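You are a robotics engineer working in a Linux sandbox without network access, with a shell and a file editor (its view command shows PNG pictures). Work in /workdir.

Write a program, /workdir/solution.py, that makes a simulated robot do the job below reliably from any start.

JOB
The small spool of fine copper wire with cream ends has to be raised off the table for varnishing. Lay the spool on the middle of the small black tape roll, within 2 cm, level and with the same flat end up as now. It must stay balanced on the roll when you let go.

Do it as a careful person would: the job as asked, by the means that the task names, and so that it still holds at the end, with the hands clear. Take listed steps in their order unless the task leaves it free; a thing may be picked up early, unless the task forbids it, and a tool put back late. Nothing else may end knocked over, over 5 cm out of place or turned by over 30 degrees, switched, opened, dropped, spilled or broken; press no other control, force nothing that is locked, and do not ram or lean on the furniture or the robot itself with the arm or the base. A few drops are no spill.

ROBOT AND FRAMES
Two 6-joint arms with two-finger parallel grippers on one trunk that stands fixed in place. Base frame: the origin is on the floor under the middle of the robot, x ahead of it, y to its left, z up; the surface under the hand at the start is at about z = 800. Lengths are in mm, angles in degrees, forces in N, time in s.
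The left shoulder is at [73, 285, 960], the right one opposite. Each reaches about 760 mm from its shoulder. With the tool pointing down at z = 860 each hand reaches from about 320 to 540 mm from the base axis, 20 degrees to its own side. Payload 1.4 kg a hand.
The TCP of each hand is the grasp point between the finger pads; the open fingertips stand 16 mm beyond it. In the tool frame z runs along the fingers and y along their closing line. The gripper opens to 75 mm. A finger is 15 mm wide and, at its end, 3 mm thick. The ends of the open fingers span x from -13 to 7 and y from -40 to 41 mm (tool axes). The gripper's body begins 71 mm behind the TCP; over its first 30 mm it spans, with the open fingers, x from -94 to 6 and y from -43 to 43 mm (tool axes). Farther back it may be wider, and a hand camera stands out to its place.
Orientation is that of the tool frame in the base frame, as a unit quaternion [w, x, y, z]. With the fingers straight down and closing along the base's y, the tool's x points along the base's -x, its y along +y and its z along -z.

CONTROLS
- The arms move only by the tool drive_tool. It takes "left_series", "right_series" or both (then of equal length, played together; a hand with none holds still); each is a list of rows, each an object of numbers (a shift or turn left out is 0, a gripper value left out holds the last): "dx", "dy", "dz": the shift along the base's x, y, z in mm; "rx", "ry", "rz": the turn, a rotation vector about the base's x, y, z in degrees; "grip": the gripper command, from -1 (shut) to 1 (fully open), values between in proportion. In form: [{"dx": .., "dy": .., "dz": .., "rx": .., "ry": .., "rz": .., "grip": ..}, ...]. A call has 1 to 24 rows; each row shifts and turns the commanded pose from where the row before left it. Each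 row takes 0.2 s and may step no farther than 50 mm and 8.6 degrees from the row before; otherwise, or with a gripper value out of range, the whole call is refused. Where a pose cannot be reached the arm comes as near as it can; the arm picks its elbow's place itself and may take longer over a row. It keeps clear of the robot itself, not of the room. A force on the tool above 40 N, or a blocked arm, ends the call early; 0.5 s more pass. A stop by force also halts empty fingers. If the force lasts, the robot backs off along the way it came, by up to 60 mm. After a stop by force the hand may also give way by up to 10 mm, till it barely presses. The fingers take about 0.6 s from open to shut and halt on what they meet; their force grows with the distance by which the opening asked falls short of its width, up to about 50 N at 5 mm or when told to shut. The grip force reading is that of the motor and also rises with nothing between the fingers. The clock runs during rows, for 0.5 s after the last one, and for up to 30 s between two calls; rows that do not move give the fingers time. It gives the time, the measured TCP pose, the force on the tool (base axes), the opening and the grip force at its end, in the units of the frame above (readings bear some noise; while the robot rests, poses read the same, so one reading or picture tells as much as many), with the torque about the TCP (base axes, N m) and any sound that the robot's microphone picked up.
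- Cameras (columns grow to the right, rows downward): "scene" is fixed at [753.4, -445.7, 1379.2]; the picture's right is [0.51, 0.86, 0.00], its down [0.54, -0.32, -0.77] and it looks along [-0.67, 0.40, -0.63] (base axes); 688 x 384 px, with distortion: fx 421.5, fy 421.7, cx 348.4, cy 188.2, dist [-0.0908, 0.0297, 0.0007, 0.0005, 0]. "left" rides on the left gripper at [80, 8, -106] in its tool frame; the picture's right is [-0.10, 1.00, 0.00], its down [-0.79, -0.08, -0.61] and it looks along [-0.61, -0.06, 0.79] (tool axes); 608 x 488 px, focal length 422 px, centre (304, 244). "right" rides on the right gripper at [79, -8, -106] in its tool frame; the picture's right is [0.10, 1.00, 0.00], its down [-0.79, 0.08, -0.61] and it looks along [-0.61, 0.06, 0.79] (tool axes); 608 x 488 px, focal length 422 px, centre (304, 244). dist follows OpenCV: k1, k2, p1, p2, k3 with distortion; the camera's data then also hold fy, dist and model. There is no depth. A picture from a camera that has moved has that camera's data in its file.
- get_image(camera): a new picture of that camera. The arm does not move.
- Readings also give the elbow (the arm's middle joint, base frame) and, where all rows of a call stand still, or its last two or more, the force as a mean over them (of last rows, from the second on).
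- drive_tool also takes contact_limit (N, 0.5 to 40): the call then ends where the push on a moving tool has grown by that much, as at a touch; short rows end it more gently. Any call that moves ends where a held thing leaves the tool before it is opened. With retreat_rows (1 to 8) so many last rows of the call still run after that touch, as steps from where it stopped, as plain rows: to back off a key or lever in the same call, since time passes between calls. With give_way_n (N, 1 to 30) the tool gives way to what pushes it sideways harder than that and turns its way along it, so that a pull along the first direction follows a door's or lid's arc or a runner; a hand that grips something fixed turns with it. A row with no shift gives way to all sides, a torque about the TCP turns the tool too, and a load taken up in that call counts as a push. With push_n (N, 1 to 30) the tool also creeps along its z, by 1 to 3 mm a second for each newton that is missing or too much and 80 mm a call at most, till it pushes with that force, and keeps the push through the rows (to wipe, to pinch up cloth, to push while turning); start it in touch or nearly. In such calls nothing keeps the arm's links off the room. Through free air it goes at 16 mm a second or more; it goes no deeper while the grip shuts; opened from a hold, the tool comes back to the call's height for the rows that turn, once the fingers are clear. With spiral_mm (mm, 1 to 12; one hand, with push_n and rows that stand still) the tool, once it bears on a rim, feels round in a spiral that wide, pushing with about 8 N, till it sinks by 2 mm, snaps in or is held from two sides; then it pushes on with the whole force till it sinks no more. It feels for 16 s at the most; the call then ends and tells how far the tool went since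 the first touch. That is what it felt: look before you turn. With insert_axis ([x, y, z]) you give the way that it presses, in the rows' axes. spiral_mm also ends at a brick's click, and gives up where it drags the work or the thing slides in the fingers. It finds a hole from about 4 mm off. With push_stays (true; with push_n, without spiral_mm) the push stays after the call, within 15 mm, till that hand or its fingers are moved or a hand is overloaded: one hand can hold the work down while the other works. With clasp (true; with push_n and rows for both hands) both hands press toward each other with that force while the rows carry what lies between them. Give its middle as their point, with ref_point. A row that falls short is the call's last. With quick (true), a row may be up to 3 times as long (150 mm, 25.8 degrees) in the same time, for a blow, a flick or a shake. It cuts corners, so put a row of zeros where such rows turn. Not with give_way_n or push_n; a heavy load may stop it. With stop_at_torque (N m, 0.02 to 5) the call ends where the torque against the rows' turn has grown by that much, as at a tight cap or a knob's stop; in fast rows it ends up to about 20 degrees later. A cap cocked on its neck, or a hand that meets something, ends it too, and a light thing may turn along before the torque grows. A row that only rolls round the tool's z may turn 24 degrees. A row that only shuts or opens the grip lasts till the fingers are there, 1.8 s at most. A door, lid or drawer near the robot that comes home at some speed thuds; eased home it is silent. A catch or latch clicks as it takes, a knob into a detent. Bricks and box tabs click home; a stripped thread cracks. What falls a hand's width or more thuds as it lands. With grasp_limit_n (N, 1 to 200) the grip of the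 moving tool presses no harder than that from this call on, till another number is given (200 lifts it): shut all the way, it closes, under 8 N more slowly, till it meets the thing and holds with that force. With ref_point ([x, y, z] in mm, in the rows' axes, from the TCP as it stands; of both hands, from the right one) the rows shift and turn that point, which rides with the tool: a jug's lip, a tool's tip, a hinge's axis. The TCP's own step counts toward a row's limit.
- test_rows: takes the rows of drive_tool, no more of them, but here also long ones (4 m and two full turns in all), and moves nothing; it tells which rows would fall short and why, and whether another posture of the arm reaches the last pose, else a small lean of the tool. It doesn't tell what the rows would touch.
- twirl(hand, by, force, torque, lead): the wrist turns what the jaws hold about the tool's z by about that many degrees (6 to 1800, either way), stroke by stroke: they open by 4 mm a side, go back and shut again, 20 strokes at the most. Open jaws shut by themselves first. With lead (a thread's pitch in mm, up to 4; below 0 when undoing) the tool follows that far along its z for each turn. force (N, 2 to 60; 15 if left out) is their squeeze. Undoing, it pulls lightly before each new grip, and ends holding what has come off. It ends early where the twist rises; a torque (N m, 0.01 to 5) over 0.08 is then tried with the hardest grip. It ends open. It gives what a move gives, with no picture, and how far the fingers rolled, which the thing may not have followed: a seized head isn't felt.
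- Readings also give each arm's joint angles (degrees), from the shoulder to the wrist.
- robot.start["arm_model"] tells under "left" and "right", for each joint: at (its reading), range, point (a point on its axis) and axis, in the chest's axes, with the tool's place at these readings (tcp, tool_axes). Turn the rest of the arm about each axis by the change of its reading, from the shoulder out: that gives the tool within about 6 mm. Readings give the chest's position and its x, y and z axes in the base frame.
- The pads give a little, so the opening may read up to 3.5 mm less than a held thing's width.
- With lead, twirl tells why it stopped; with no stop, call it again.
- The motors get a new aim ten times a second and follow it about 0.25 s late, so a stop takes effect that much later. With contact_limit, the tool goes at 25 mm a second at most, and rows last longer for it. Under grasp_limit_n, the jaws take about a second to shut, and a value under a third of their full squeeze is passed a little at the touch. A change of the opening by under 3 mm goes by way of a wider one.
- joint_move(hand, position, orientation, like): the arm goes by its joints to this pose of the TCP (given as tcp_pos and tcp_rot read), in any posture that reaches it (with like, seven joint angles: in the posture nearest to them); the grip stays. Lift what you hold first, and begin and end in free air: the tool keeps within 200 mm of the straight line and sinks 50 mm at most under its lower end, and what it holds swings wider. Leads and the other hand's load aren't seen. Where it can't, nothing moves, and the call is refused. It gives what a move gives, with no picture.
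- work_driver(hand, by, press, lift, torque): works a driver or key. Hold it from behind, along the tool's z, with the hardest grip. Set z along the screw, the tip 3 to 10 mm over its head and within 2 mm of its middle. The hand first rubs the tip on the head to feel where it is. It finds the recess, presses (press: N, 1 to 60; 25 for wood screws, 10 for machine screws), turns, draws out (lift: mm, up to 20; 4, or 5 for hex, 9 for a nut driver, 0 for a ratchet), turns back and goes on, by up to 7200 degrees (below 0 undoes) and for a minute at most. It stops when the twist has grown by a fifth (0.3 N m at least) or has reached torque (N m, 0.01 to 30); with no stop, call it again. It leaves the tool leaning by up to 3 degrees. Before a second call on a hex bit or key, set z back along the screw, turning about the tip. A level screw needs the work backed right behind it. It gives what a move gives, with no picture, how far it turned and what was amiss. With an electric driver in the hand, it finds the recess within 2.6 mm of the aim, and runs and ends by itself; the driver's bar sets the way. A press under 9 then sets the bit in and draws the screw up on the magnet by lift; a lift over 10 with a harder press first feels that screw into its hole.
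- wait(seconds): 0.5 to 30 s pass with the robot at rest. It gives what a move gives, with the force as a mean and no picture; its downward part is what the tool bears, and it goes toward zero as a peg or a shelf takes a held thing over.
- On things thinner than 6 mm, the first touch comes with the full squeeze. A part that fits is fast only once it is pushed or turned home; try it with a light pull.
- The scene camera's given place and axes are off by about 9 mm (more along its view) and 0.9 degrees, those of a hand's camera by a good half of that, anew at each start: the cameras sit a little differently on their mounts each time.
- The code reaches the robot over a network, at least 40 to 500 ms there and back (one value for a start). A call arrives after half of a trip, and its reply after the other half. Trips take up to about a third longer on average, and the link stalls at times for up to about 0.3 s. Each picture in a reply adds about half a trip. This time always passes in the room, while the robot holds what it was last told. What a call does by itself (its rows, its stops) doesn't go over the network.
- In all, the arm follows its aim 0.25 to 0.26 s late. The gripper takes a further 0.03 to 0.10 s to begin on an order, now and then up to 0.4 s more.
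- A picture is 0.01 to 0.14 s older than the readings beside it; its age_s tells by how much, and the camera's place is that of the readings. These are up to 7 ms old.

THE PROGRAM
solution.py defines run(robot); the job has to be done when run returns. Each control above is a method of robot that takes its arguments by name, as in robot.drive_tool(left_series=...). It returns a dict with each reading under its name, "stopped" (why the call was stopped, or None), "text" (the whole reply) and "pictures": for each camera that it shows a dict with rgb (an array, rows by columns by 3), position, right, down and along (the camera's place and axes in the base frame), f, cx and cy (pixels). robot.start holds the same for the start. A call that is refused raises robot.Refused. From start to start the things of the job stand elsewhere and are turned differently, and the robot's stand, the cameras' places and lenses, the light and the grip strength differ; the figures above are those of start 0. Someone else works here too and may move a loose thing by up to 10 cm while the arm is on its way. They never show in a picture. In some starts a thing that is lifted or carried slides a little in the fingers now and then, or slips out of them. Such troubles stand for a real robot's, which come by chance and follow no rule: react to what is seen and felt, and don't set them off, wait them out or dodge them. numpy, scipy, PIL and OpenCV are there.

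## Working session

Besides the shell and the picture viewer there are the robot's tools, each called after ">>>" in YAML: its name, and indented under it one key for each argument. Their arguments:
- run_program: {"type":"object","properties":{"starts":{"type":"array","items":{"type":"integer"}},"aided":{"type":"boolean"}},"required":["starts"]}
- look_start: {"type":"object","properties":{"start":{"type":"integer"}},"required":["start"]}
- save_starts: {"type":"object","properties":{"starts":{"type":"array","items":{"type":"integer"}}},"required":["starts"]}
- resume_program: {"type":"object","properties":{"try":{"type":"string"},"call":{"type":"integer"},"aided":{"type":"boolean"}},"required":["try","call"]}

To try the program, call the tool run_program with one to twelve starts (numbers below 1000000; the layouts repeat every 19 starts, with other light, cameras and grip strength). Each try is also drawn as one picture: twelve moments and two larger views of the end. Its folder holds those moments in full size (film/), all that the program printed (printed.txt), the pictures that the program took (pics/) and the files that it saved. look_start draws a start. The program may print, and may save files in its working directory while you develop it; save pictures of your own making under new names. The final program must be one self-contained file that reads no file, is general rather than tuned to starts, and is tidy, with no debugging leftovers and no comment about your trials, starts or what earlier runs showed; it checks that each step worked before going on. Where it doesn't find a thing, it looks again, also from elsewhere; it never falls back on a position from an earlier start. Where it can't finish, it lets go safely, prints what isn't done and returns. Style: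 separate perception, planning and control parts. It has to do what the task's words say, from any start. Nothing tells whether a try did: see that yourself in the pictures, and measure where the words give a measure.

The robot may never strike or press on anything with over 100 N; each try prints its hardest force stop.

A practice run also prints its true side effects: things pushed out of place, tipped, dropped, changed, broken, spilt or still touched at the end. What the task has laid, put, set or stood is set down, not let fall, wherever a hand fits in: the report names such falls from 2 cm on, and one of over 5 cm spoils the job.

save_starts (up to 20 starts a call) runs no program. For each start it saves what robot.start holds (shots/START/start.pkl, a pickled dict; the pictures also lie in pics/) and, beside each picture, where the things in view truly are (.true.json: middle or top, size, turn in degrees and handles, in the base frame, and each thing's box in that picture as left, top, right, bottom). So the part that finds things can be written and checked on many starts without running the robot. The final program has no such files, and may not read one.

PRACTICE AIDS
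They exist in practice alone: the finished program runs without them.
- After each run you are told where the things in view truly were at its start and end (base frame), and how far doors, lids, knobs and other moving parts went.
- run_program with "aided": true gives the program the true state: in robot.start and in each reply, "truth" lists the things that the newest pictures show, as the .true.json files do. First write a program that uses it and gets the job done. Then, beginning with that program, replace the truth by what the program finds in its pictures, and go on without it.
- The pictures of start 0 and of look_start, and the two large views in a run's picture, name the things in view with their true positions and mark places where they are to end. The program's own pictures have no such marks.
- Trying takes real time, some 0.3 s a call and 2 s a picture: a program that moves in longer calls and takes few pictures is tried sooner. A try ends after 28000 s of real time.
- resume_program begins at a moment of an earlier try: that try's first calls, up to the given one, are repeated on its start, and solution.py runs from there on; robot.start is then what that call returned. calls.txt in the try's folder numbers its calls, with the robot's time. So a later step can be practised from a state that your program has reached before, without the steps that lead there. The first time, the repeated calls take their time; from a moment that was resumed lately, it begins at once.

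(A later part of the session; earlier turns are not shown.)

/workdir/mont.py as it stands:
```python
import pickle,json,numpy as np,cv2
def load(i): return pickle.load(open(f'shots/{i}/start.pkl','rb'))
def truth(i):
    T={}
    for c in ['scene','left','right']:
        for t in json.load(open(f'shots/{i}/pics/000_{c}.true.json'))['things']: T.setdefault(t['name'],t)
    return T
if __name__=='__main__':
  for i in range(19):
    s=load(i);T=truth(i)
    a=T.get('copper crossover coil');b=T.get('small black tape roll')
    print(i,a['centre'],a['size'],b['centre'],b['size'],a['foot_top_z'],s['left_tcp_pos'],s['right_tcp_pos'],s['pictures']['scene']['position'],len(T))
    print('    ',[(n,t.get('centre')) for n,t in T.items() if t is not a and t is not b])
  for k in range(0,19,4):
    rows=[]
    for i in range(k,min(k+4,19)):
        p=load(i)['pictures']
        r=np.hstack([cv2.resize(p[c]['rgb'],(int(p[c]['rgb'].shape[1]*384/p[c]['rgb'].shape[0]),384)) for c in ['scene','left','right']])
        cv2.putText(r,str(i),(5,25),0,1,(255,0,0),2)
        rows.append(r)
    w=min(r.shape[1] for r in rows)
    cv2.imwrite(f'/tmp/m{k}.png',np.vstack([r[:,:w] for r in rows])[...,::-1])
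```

View /tmp/m0.png

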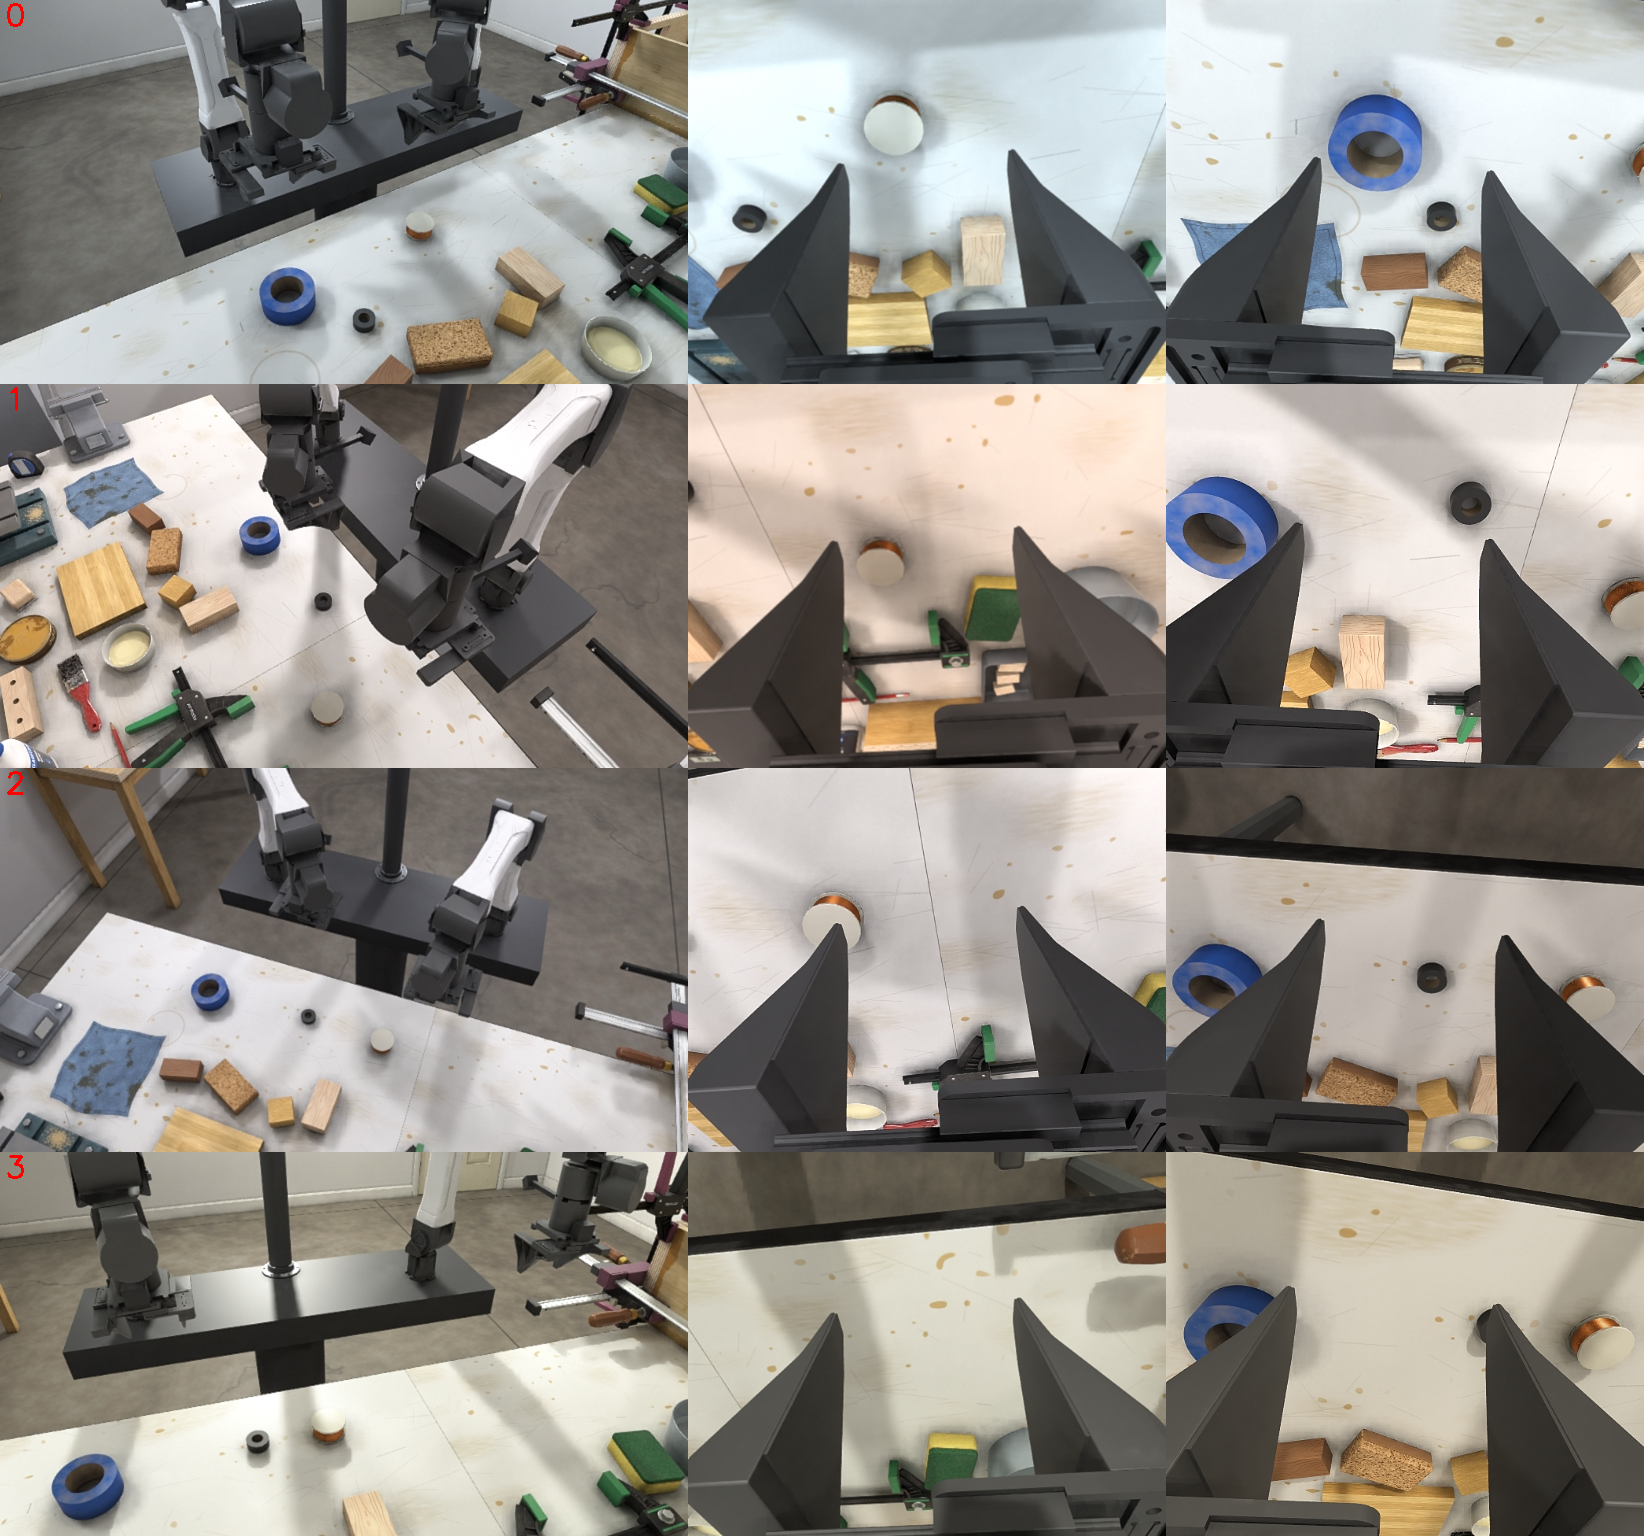

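View /tmp/m4.png

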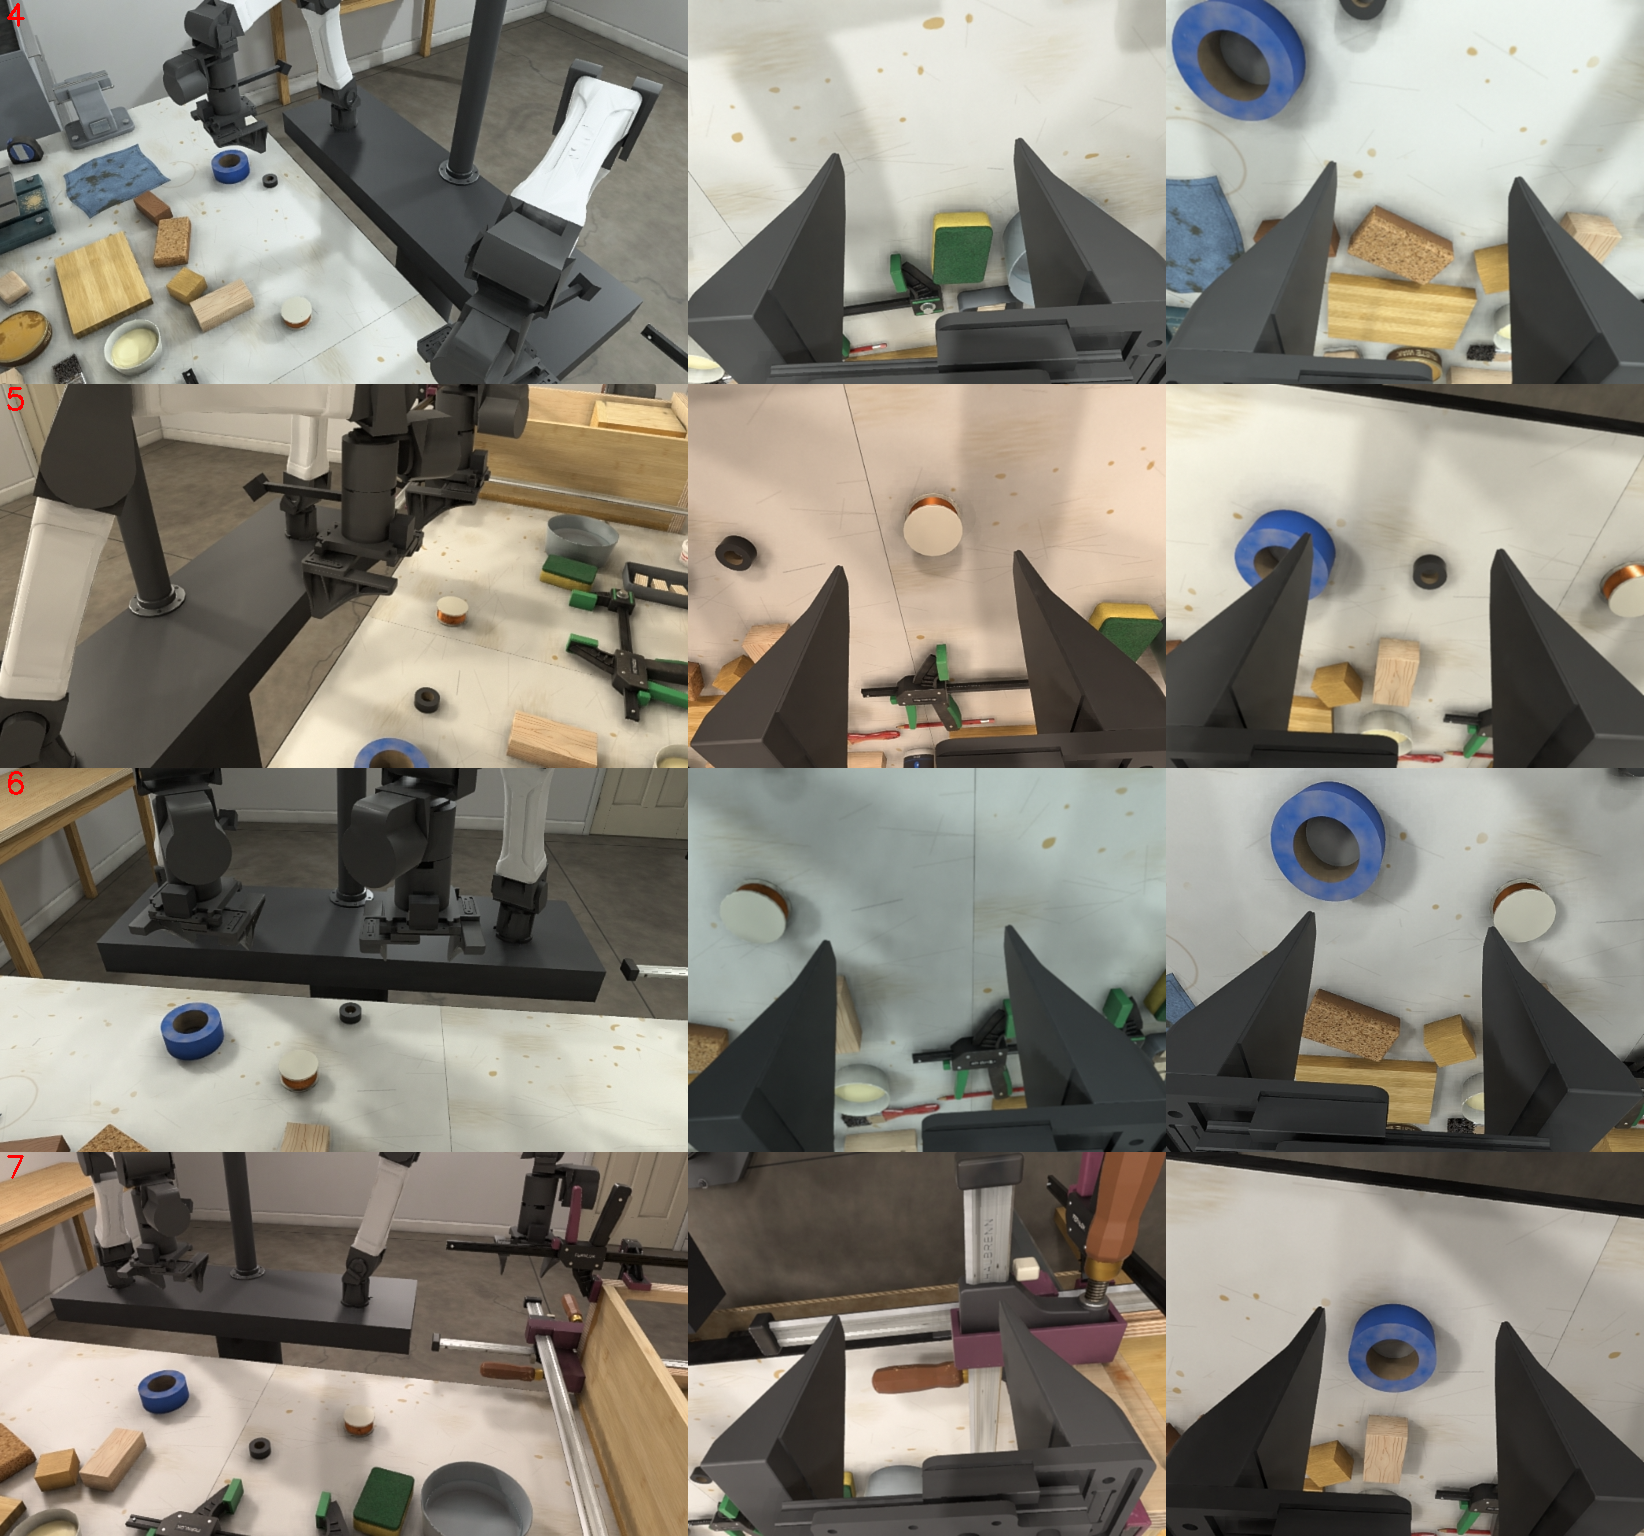

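View /tmp/m8.png

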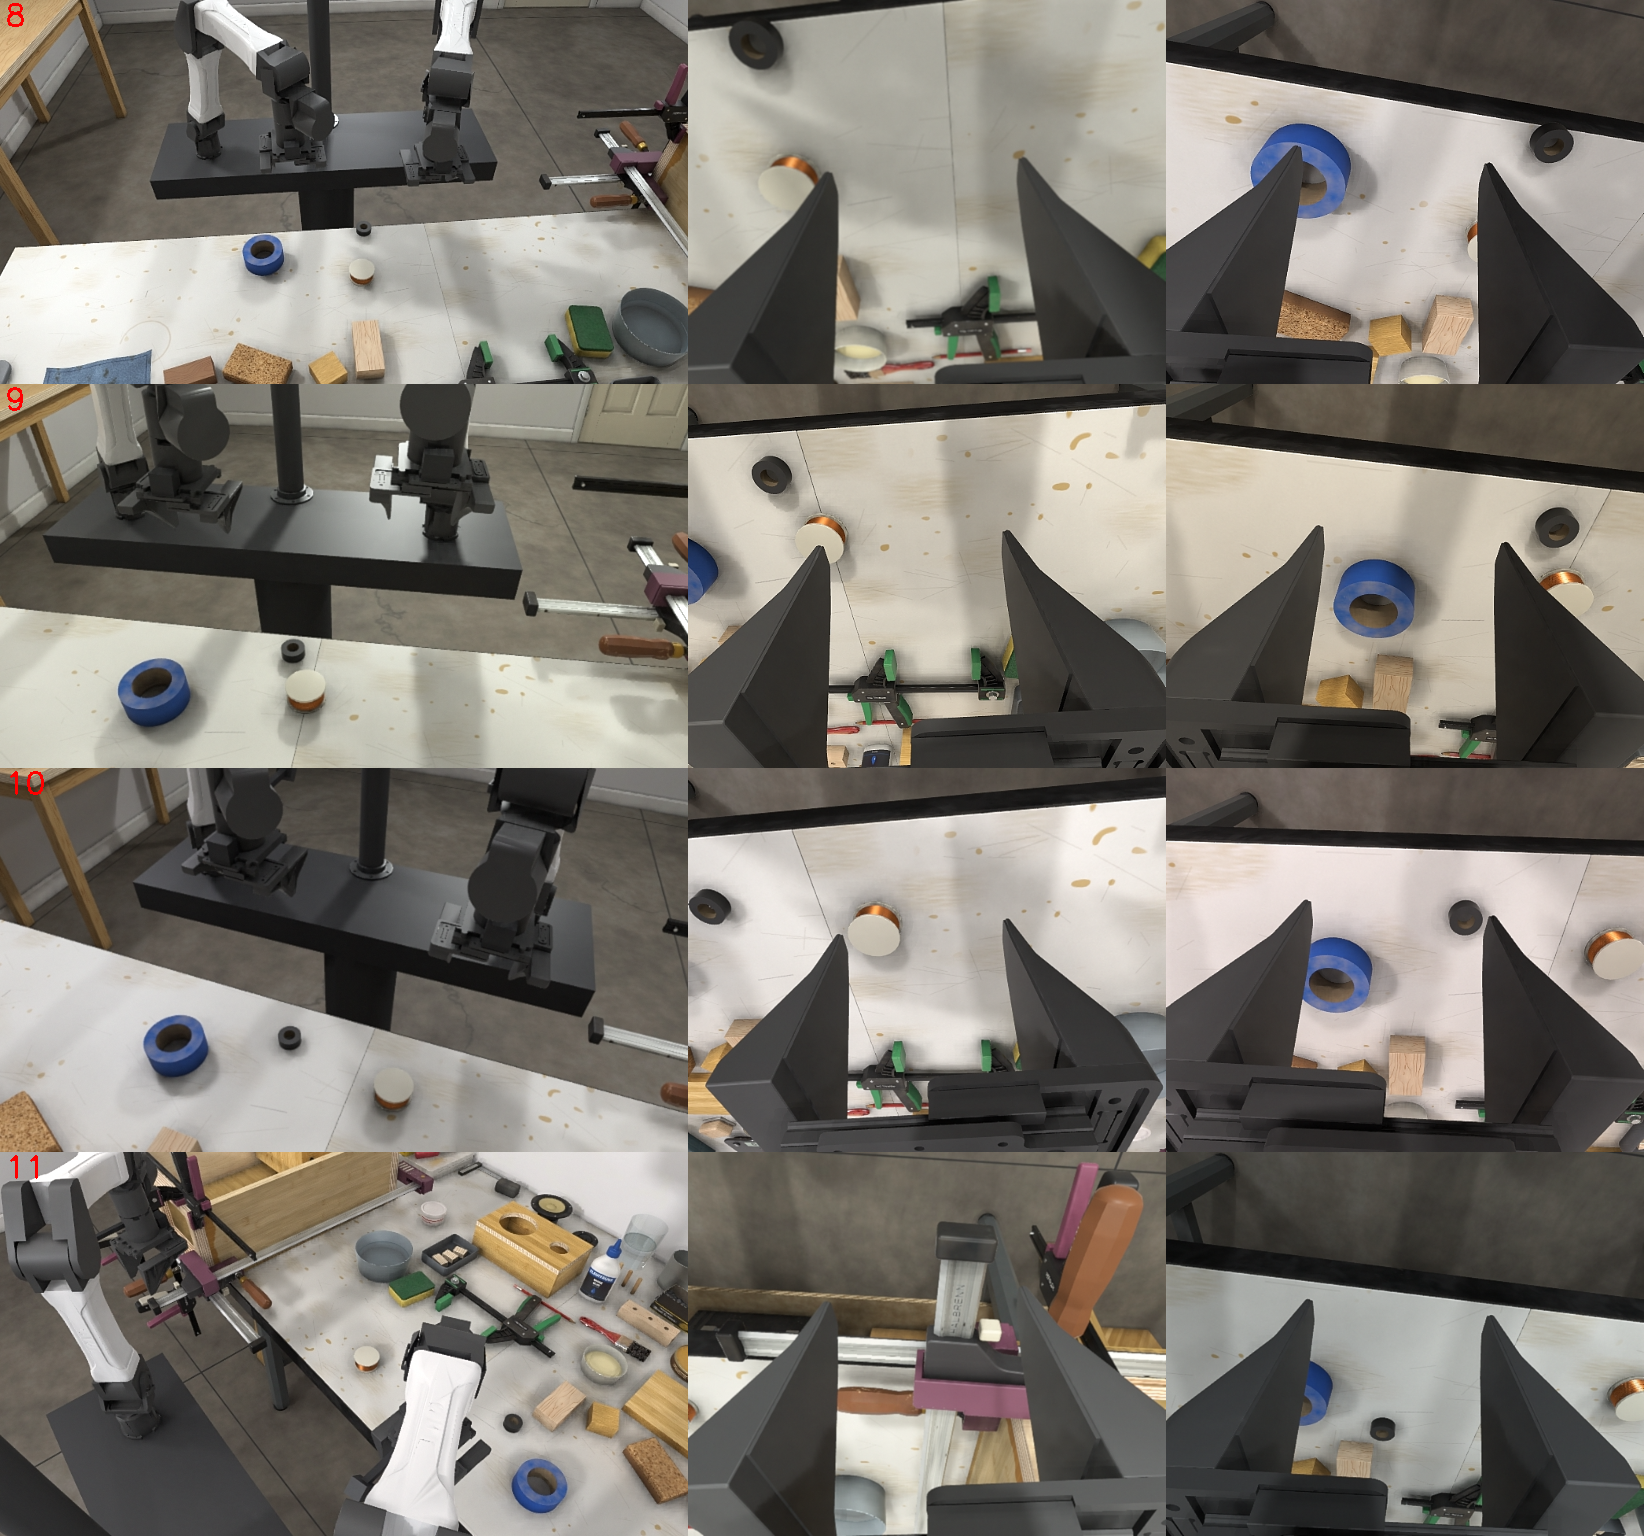

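View /tmp/m12.png

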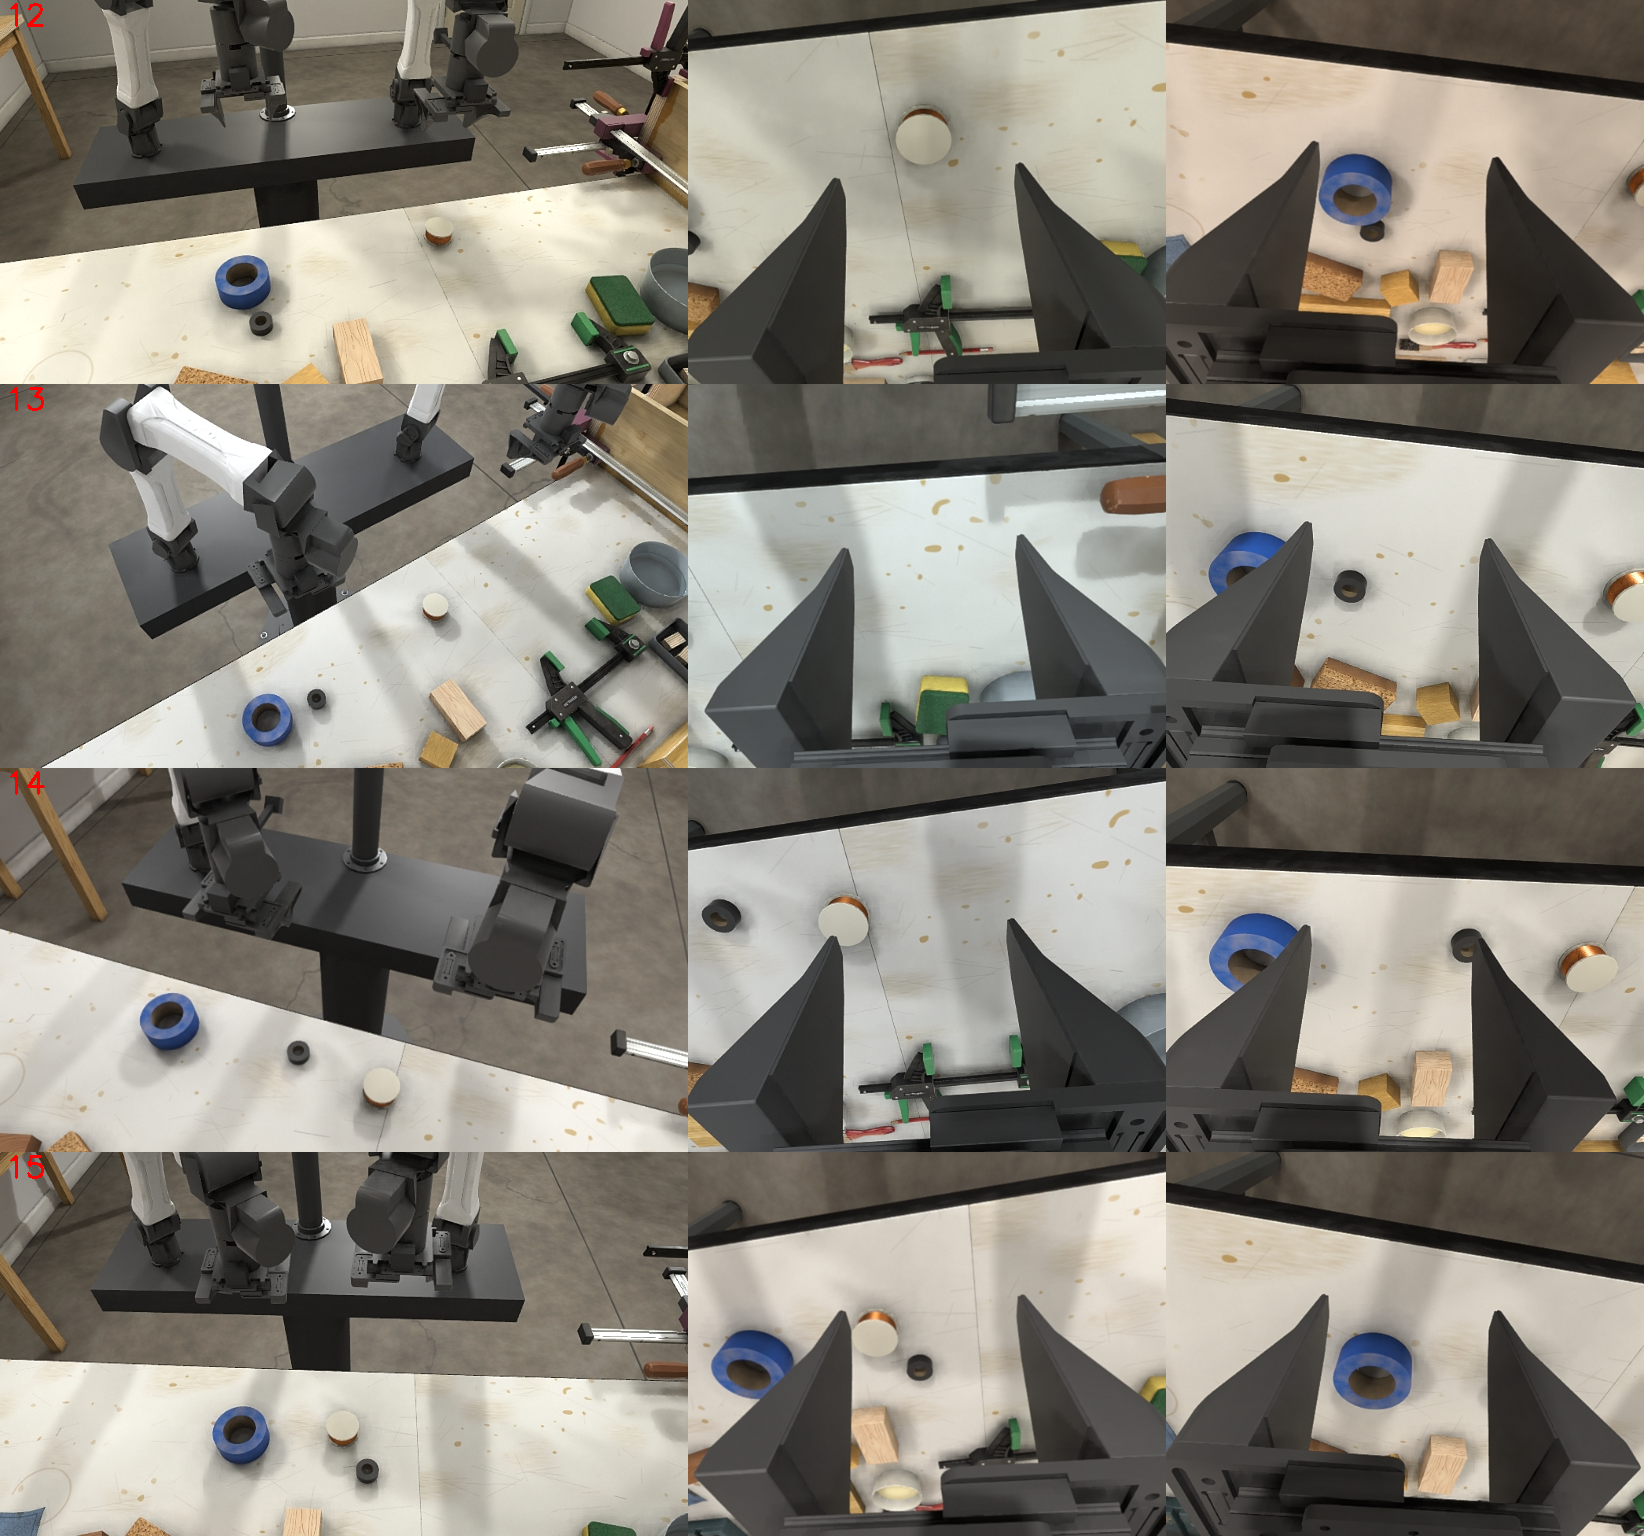

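View /tmp/m16.png

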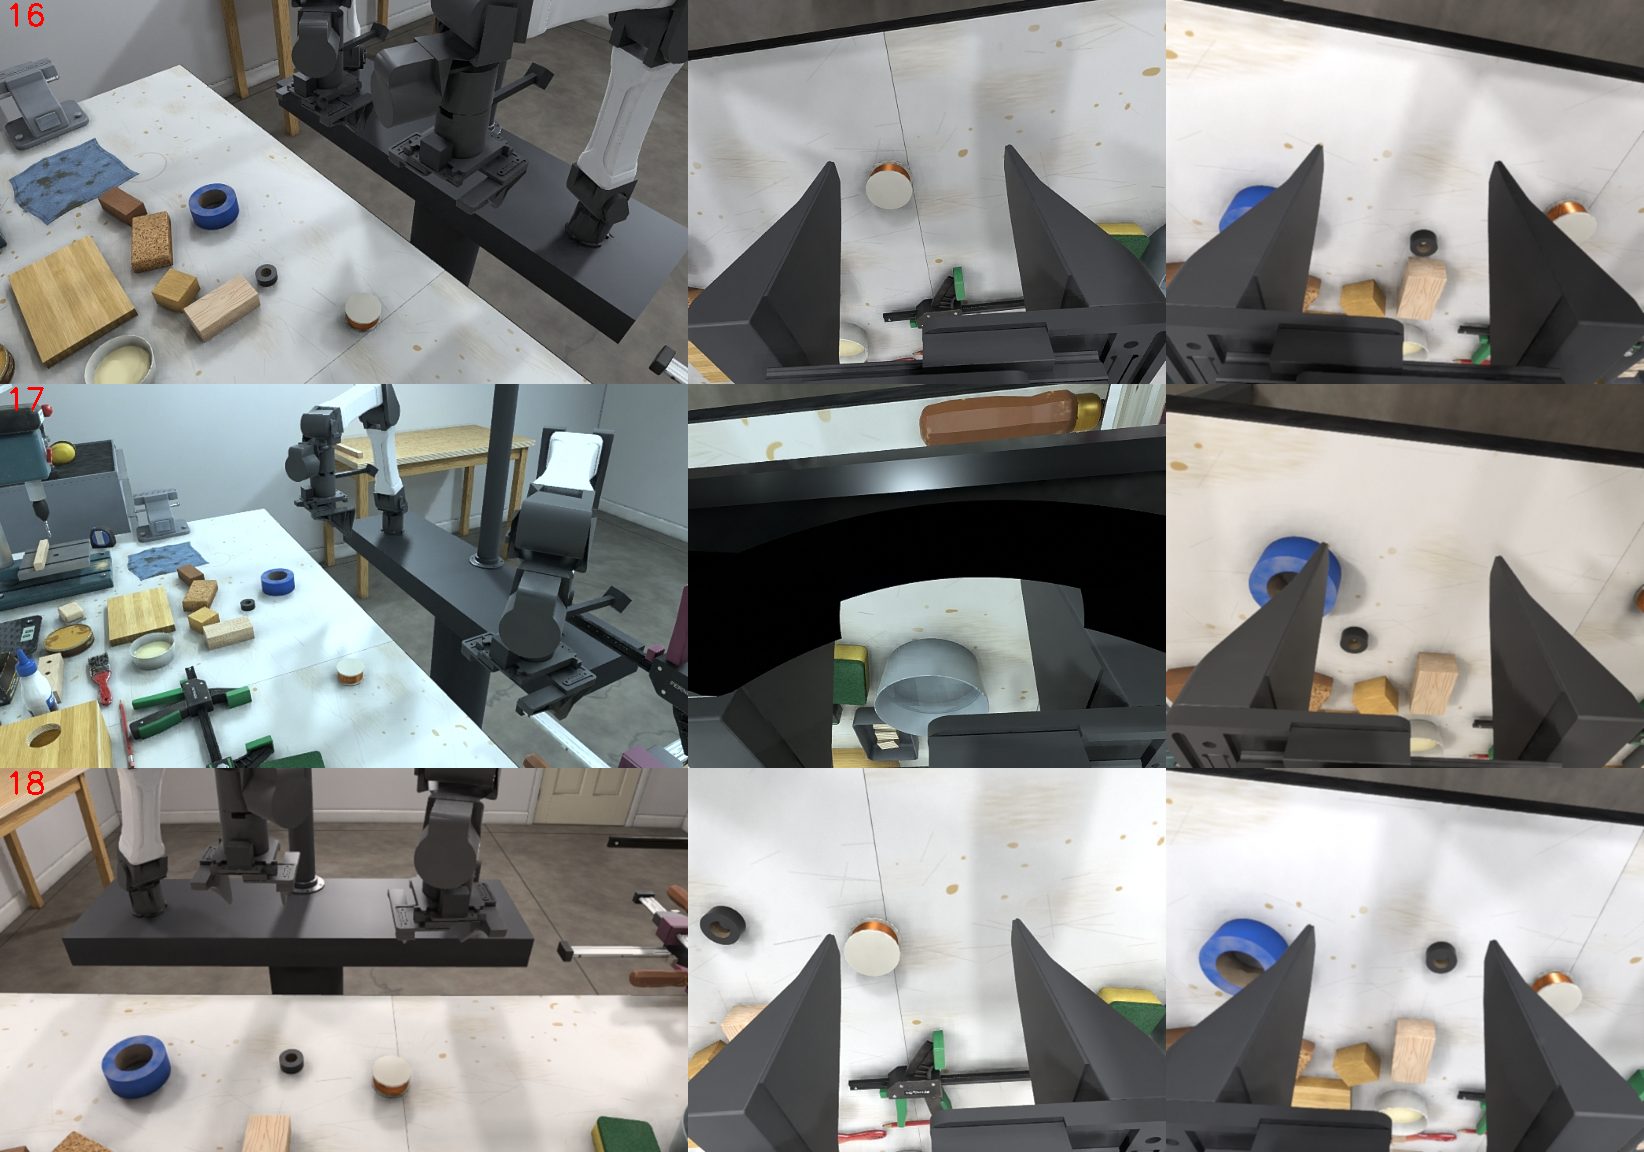

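```bash
cd /workdir; python3 -c "
from mont import *
ims=[]
for i in (17,7,11):
    p=load(i)['pictures']['scene']['rgb']
    c={17:(430,100,688,384),7:(400,0,688,284),11:(0,0,300,284)}[i]
    x=p[c[1]:c[3],c[0]:c[2]]
    x=(255*(x/255.)**0.6).astype('uint8')
    ims.append(cv2.resize(x,None,fx=2.2,fy=2.2,interpolation=cv2.INTER_CUBIC))
    s=load(i);print(i,s['left_tcp_pos'],s['left_joint angles'],s['left_elbow'])
cv2.imwrite('/tmp/a.png',np.hstack(ims)[...,::-1])
for n,t in truth(17).items():
    if 'clamp' in n: print(t)
for n,t in truth(7).items():
    if 'clamp' in n and 'size' in t: print(t)
"
```

```text
17 [320.4, 530.3, 983.9] [-36.9, 24.1, 0.0, 74.3, 80.9, 90.6, -36.8] [165.8, 376.1, 1200.6]
7 [90.0, 641.2, 986.6] [-77.9, 16.0, 0.0, 84.6, 78.3, 89.7, -78.1] [81.6, 392.9, 1214.4]
11 [189.7, 517.7, 986.8] [-51.2, 0.5, 0.0, 102.6, 76.0, 90.4, -51.1] [77.2, 316.1, 1223.0]
{'name': 'long trigger clamp release button', 'centre': [263.0, 617.0, 1081.0], 'handles': [[263.0, 611.0, 1081.0]], 'moves': 'slides', 'axis': [0.0, 1.0, 0.0], 'now': -0.0, 'shut_open': [0.0, 5.0], 'box': [645, 260, 665, 279]}
{'name': 'front parallel clamp handle', 'centre': [313.0, 577.0, 844.0], 'handles': [[313.0, 560.0, 844.0]], 'moves': 'turns', 'axis': [0.0, 1.0, 0.0], 'pivot': [313.0, 645.0, 844.0], 'now': 0.0, 'shut_open': [-2880.0, 2880.0], 'box': [522, 369, 558, 390]}
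{'name': 'long trigger clamp jaw', 'centre': [263.0, 679.0, 1078.0], 'moves': 'slides', 'axis': [0.0, -1.0, 0.0], 'now': 444.8, 'shut_open': [0.0, 610.0], 'box': [646, 268, 705, 383]}
{'name': 'long trigger clamp trigger', 'centre': [263.0, 636.0, 1128.0], 'handles': [[263.0, 628.0, 1152.0]], 'moves': 'turns', 'axis': [-1.0, 0.0, 0.0], 'pivot': [263.0, 641.0, 1076.0], 'now': -0.0, 'shut_open': [0.0, 22.0], 'box': [665, 197, 702, 282]}
{'name': 'side parallel clamp jaw', 'centre': [220.0, 674.0, 886.0], 'moves': 'slides', 'axis': [-1.0, 0.01, 0.0], 'now': 626.3, 'shut_open': [0.0, 660.0], 'box': [616, 360, 684, 388]}
{'name': 'front parallel clamp jaw', 'centre': [270.0, 676.0, 844.0], 'moves': 'slides', 'axis': [0.0, -1.0, 0.0], 'now': 444.9, 'shut_open': [0.0, 600.0]}
{'name': 'side parallel clamp', 'centre': [505.0, 670.0, 886.0], 'size': [822.0, 40.0, 126.0], 'yaw': 179.0, 'tilt': 91, 'foot_top_z': [866.0, 907.0], 'box': [622, 354, 689, 388]}
{'name': 'short trigger clamp', 'centre': [184.0, 816.0, 843.0], 'size': [460.0, 39.0, 106.0], 'yaw': -54.0, 'tilt': 90, 'foot_top_z': [613.0, 1073.0], 'box': [617, 86, 652, 139]}
```

View /tmp/a.png

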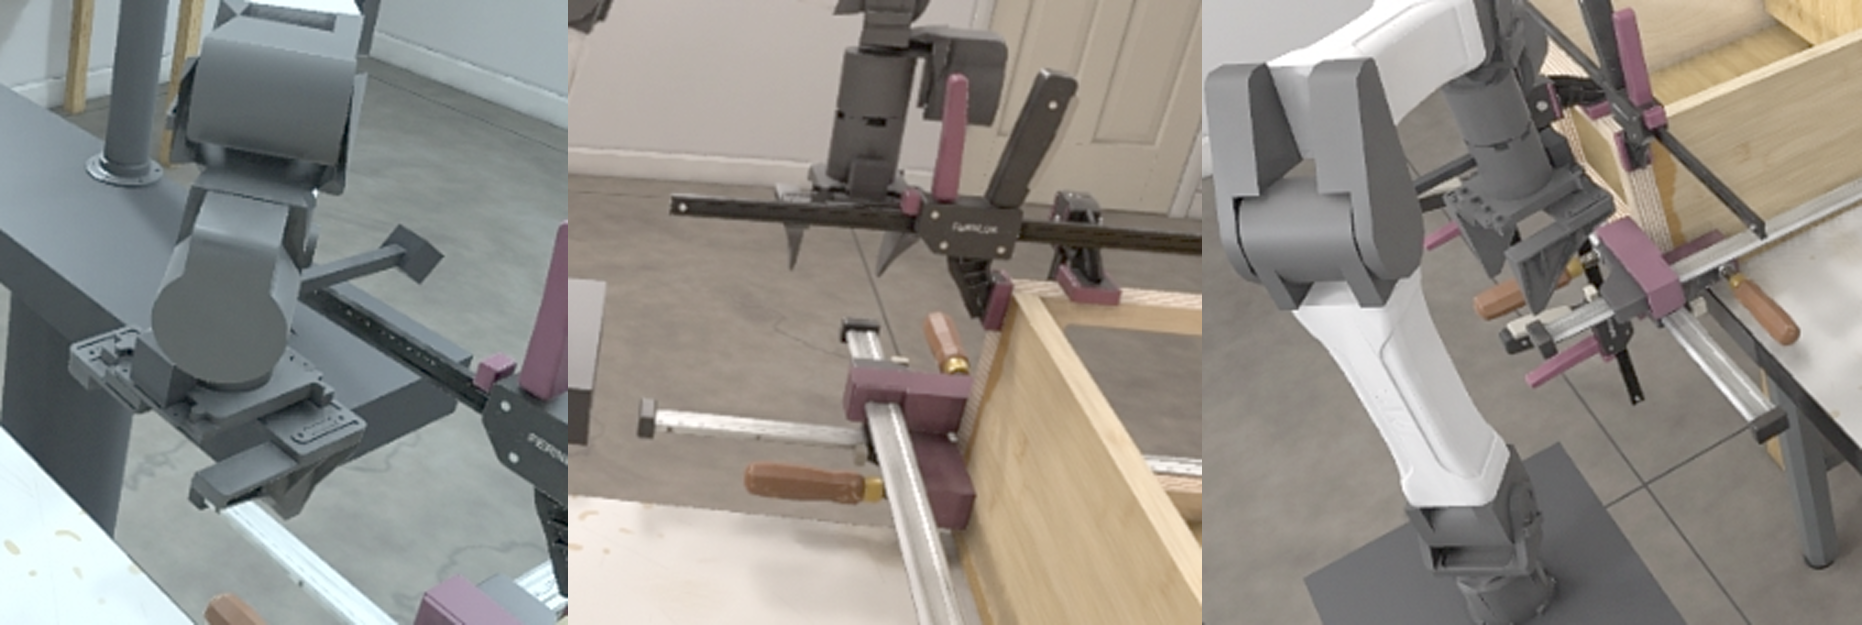

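```bash
cd /workdir; cat > kin.py <<'E'
import numpy as np,cv2
from scipy.spatial.transform import Rotation as Rot
from scipy.optimize import least_squares
def ray(p,uv):
    K=np.array([[p['f'],0,p['cx']],[0,p.get('fy',p['f']),p['cy']],[0,0,1]])
    n=cv2.undistortPoints(np.array([[uv]],float),K,np.array(p.get('dist',np.zeros(5)),float))[0,0]
    return p['right']*n[0]+p['down']*n[1]+p['along']
class Arm:
    def __init__(s,start,hand):
        m=start['arm_model'][hand]; s.m=m
        s.at=np.array(m['at']);s.pt=np.array(m['point']);s.ax=np.array(m['axis']);s.rg=np.array(m['range'])
        s.c=np.array(start['chest position']);s.use=[0,1,3,4,5,6]
    def fk(s,q):
        R=np.eye(3);t=np.zeros(3)
        for j in s.use:
            r=Rot.from_rotvec(s.ax[j]*np.radians(q[j]-s.at[j])).as_matrix()
            t=t+R@(s.pt[j]-r@s.pt[j]);R=R@r
        return R@np.array(s.m['tcp'])+t+s.c, R@np.array(s.m['tool_axes']).T
    def ik(s,p,R,q0=None):
        q0=s.at if q0 is None else q0
        def full(x):
            q=np.zeros(7);q[s.use]=x;return q
        def f(x):
            a,b=s.fk(full(x));return np.r_[a-p,200*Rot.from_matrix(b@R.T).as_rotvec()]
        lo,hi=s.rg[s.use].T
        r=least_squares(f,np.clip(q0[s.use],lo+.01,hi-.01),bounds=(lo,hi))
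        return full(r.x),np.linalg.norm(r.fun)
def toolR(yaw,pitch):
    return (Rot.from_euler('z',yaw,degrees=True)*Rot.from_euler('y',180-pitch,degrees=True)).as_matrix()
E
python3 -c "
from mont import *
from kin import *
for i,uvs,x in ((7,[(447,93),(447,89),(447,98)],213),(7,[(436,190)],220),(11,[(256,105)],363),(3,[(577,57)],263),(12,[(563,66)],263)):
    p=load(i)['pictures']['scene']
    for uv in uvs:
        d=ray(p,uv);print(i,p['position']+d*(x-p['position'][0])/d[0])
s=load(0);A=Arm(s,'right')
print(A.fk(A.at))
for pitch in (0,10,20,25,30,35,40):
  for z in (815,880,930):
    ok=[]
    q=A.at
    for r in range(100,720,10):
        q,e=A.ik(np.array([60+r,-300,z]),toolR(0,pitch),A.at)
        if e<1 and q[3]>20: ok.append(r)
    print(pitch,z,min(ok),max(ok))
for i in range(19):
    s=load(i);print(i,s['left_tcp_rot'],s['right_tcp_rot'],[round(s['pictures'][c]['f']) for c in s['pictures']],[s['pictures'][c].get('dist') is not None for c in s['pictures']],s['chest position'])
"
```

```text
7 [ 213.          490.86968409 1061.43115924]
7 [ 213.          490.13918359 1068.6704939 ]
7 [ 213.          491.79397579 1052.29883408]
7 [220.         490.1116648  867.14852769]
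11 [ 363.          305.77501    1088.47812848]
3 [ 263.          493.43153959 1079.2269749 ]
12 [ 263.          521.43714894 1057.33305768]
(array([ 267. , -289.5,  981.7]), array([[-1.    ,  0.0018, -0.0022],
       [ 0.0018,  1.    ,  0.0055],
       [ 0.0022,  0.0055, -1.    ]]))
0 815 100 480
0 880 100 460
0 930 100 430
10 815 100 520
10 880 100 500
10 930 100 480
20 815 100 560
20 880 100 550
20 930 100 530
25 815 100 580
25 880 100 570
25 930 100 550
30 815 100 610
30 880 100 590
30 930 100 570
35 815 160 630
35 880 100 610
35 930 100 600
40 815 200 650
40 880 100 630
40 930 100 620
0 [0.003, 0.002, 1.0, 0.0] [-0.001, 0.001, 1.0, 0.003] [422, 422, 422] [True, False, False] [-0.0, -0.2, 960.1]
1 [-0.004, 0.003, 1.0, -0.004] [0.003, -0.003, 1.0, 0.0] [432, 422, 422] [True, False, False] [-0.1, -0.1, 960.0]
2 [0.003, 0.0, 1.0, 0.003] [0.003, -0.002, 1.0, 0.001] [478, 422, 422] [True, False, False] [0.1, -0.1, 960.1]
3 [-0.001, -0.001, 1.0, 0.004] [0.001, 0.001, 1.0, 0.004] [478, 422, 422] [True, False, False] [0.1, -0.1, 959.9]
4 [-0.002, -0.002, 1.0, 0.004] [0.002, 0.001, 1.0, 0.003] [478, 422, 422] [True, False, False] [-0.0, 0.0, 959.9]
5 [-0.001, 0.002, 1.0, -0.003] [0.001, -0.001, 1.0, 0.005] [471, 422, 422] [True, False, False] [0.1, 0.1, 959.9]
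6 [0.002, 0.002, 1.0, -0.002] [0.0, -0.002, 1.0, 0.004] [478, 422, 422] [True, False, False] [0.2, 0.0, 960.1]
7 [0.004, 0.001, 1.0, 0.008] [-0.002, -0.002, 1.0, 0.004] [478, 422, 422] [True, False, False] [0.0, 0.1, 960.0]
8 [-0.001, 0.0, 1.0, -0.002] [0.004, 0.0, 1.0, 0.001] [478, 422, 422] [True, False, False] [-0.2, 0.2, 960.1]
9 [-0.001, 0.0, 1.0, -0.004] [0.002, -0.001, 1.0, 0.002] [478, 422, 422] [True, False, False] [0.1, 0.1, 960.0]
10 [-0.006, 0.0, 1.0, -0.002] [0.002, 0.0, 1.0, 0.002] [477, 422, 422] [True, False, False] [0.2, -0.1, 960.0]
11 [0.003, 0.0, 1.0, 0.009] [0.003, -0.001, 1.0, -0.002] [478, 422, 422] [True, False, False] [-0.1, -0.0, 960.0]
12 [0.0, 0.001, 1.0, -0.001] [0.001, -0.001, 1.0, -0.002] [450, 422, 422] [True, False, False] [0.0, -0.2, 959.8]
13 [-0.003, -0.001, 1.0, 0.006] [0.002, -0.001, 1.0, 0.001] [440, 422, 422] [True, False, False] [-0.1, -0.3, 960.1]
14 [0.002, 0.0, 1.0, -0.002] [0.001, -0.001, 1.0, -0.002] [478, 422, 422] [True, False, False] [0.1, -0.2, 960.1]
15 [0.003, 0.001, 1.0, 0.002] [0.004, -0.002, 1.0, -0.001] [461, 422, 422] [True, False, False] [-0.1, 0.0, 960.1]
16 [0.006, -0.001, 1.0, 0.0] [0.003, -0.002, 1.0, -0.003] [478, 422, 422] [True, False, False] [0.0, -0.1, 960.1]
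17 [0.002, 0.0, 1.0, 0.007] [0.0, -0.001, 1.0, 0.003] [478, 422, 422] [True, False, False] [0.2, 0.1, 960.1]
18 [0.003, 0.001, 1.0, 0.001] [0.003, -0.002, 1.0, 0.0] [478, 422, 422] [True, False, False] [-0.2, -0.0, 960.2]
```

```bash
cd /workdir; cat > solution.py <<'E'
import numpy as np, pickle, time
from scipy.spatial.transform import Rotation as Rot
def toolR(yaw,pitch):
    return Rot.from_euler('z',yaw,degrees=True)*Rot.from_euler('y',180-pitch,degrees=True)
def q2r(q): return Rot.from_quat([q[1],q[2],q[3],q[0]])
LOG=[]
def run(robot):
    st={'r':robot.start}
    cmd={h:[np.array(robot.start[h+'_tcp_pos']),q2r(robot.start[h+'_tcp_rot'])] for h in('left','right')}
    def th(r,n):
        for t in r.get('truth',[]) if isinstance(r.get('truth'),list) else r.get('truth',{}).get('things',[]):
            if t['name']==n: return t
    def rep(tag,h,r):
        st['r']=r;LOG.append((tag,r))
        p=np.array(r[h+'_tcp_pos']);R=q2r(r[h+'_tcp_rot'])
        s=th(r,'copper crossover coil')
        print(tag,'t',r['t'],'cmd',cmd[h][0].round(1),'err',(p-cmd[h][0]).round(1),np.degrees((R*cmd[h][1].inv()).as_rotvec()).round(1),'F',r[h+'_contact_force'],'w',r[h+'_gripper_width'],r[h+'_grasp_force'],r['stopped'],list(r['pictures']),s and (s['centre'],s['tilt']))
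    def move(tag,h,p=None,R=None,grip=None,step=30,hold=0,**kw):
        p=cmd[h][0] if p is None else np.array(p,float);R=cmd[h][1] if R is None else R
        d=p-cmd[h][0];w=np.degrees((R*cmd[h][1].inv()).as_rotvec())
        n=int(max(1,np.ceil(np.linalg.norm(d)/step),np.ceil(np.linalg.norm(w)/6)))
        row=dict(zip(('dx','dy','dz','rx','ry','rz'),map(float,np.r_[d,w]/n)))
        if grip is not None: row['grip']=grip
        r=robot.drive_tool(**{h+'_series':[row]*n+[{'dx':0}]*hold},**kw)
        cmd[h]=[p,R];rep(tag,h,r);return r
    def look(tag,h,c):
        r=robot.get_image(camera=c);LOG.append((tag,r));
        s=th(r,'copper crossover coil');print(tag,list(r),s)
    print(type(robot.start['truth']))
    S=np.array(th(robot.start,'copper crossover coil')['centre']);T=np.array(th(robot.start,'small black tape roll')['centre'])
    h='right'
    r=move('park','left',[220,240,980]);print(r['text'])
    yaw=lambda P:np.degrees(np.arctan2(P[1]+300,P[0]-60))
    move('over',h,S+[0,0,120],toolR(yaw(S),0))
    look('l',h,h)
    move('still',h,hold=2)
    for k in range(4): move('dx2',h,cmd[h][0]+[2,0,0])
    for k in range(4): move('dx-2',h,cmd[h][0]+[-2,0,0])
    for k in range(3): move('dy3',h,cmd[h][0]+[0,3,0])
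    for k in range(3): move('dy-3',h,cmd[h][0]+[0,-3,0])
    for z in (90,60,40):
        move('down',h,S+[0,0,z]);
    look('l',h,h)
    r=robot.wait(seconds=1);rep('wait',h,r);print(r['text'])
    pickle.dump(LOG,open('log.pkl','wb'))
E
```

```text
(no output)
```

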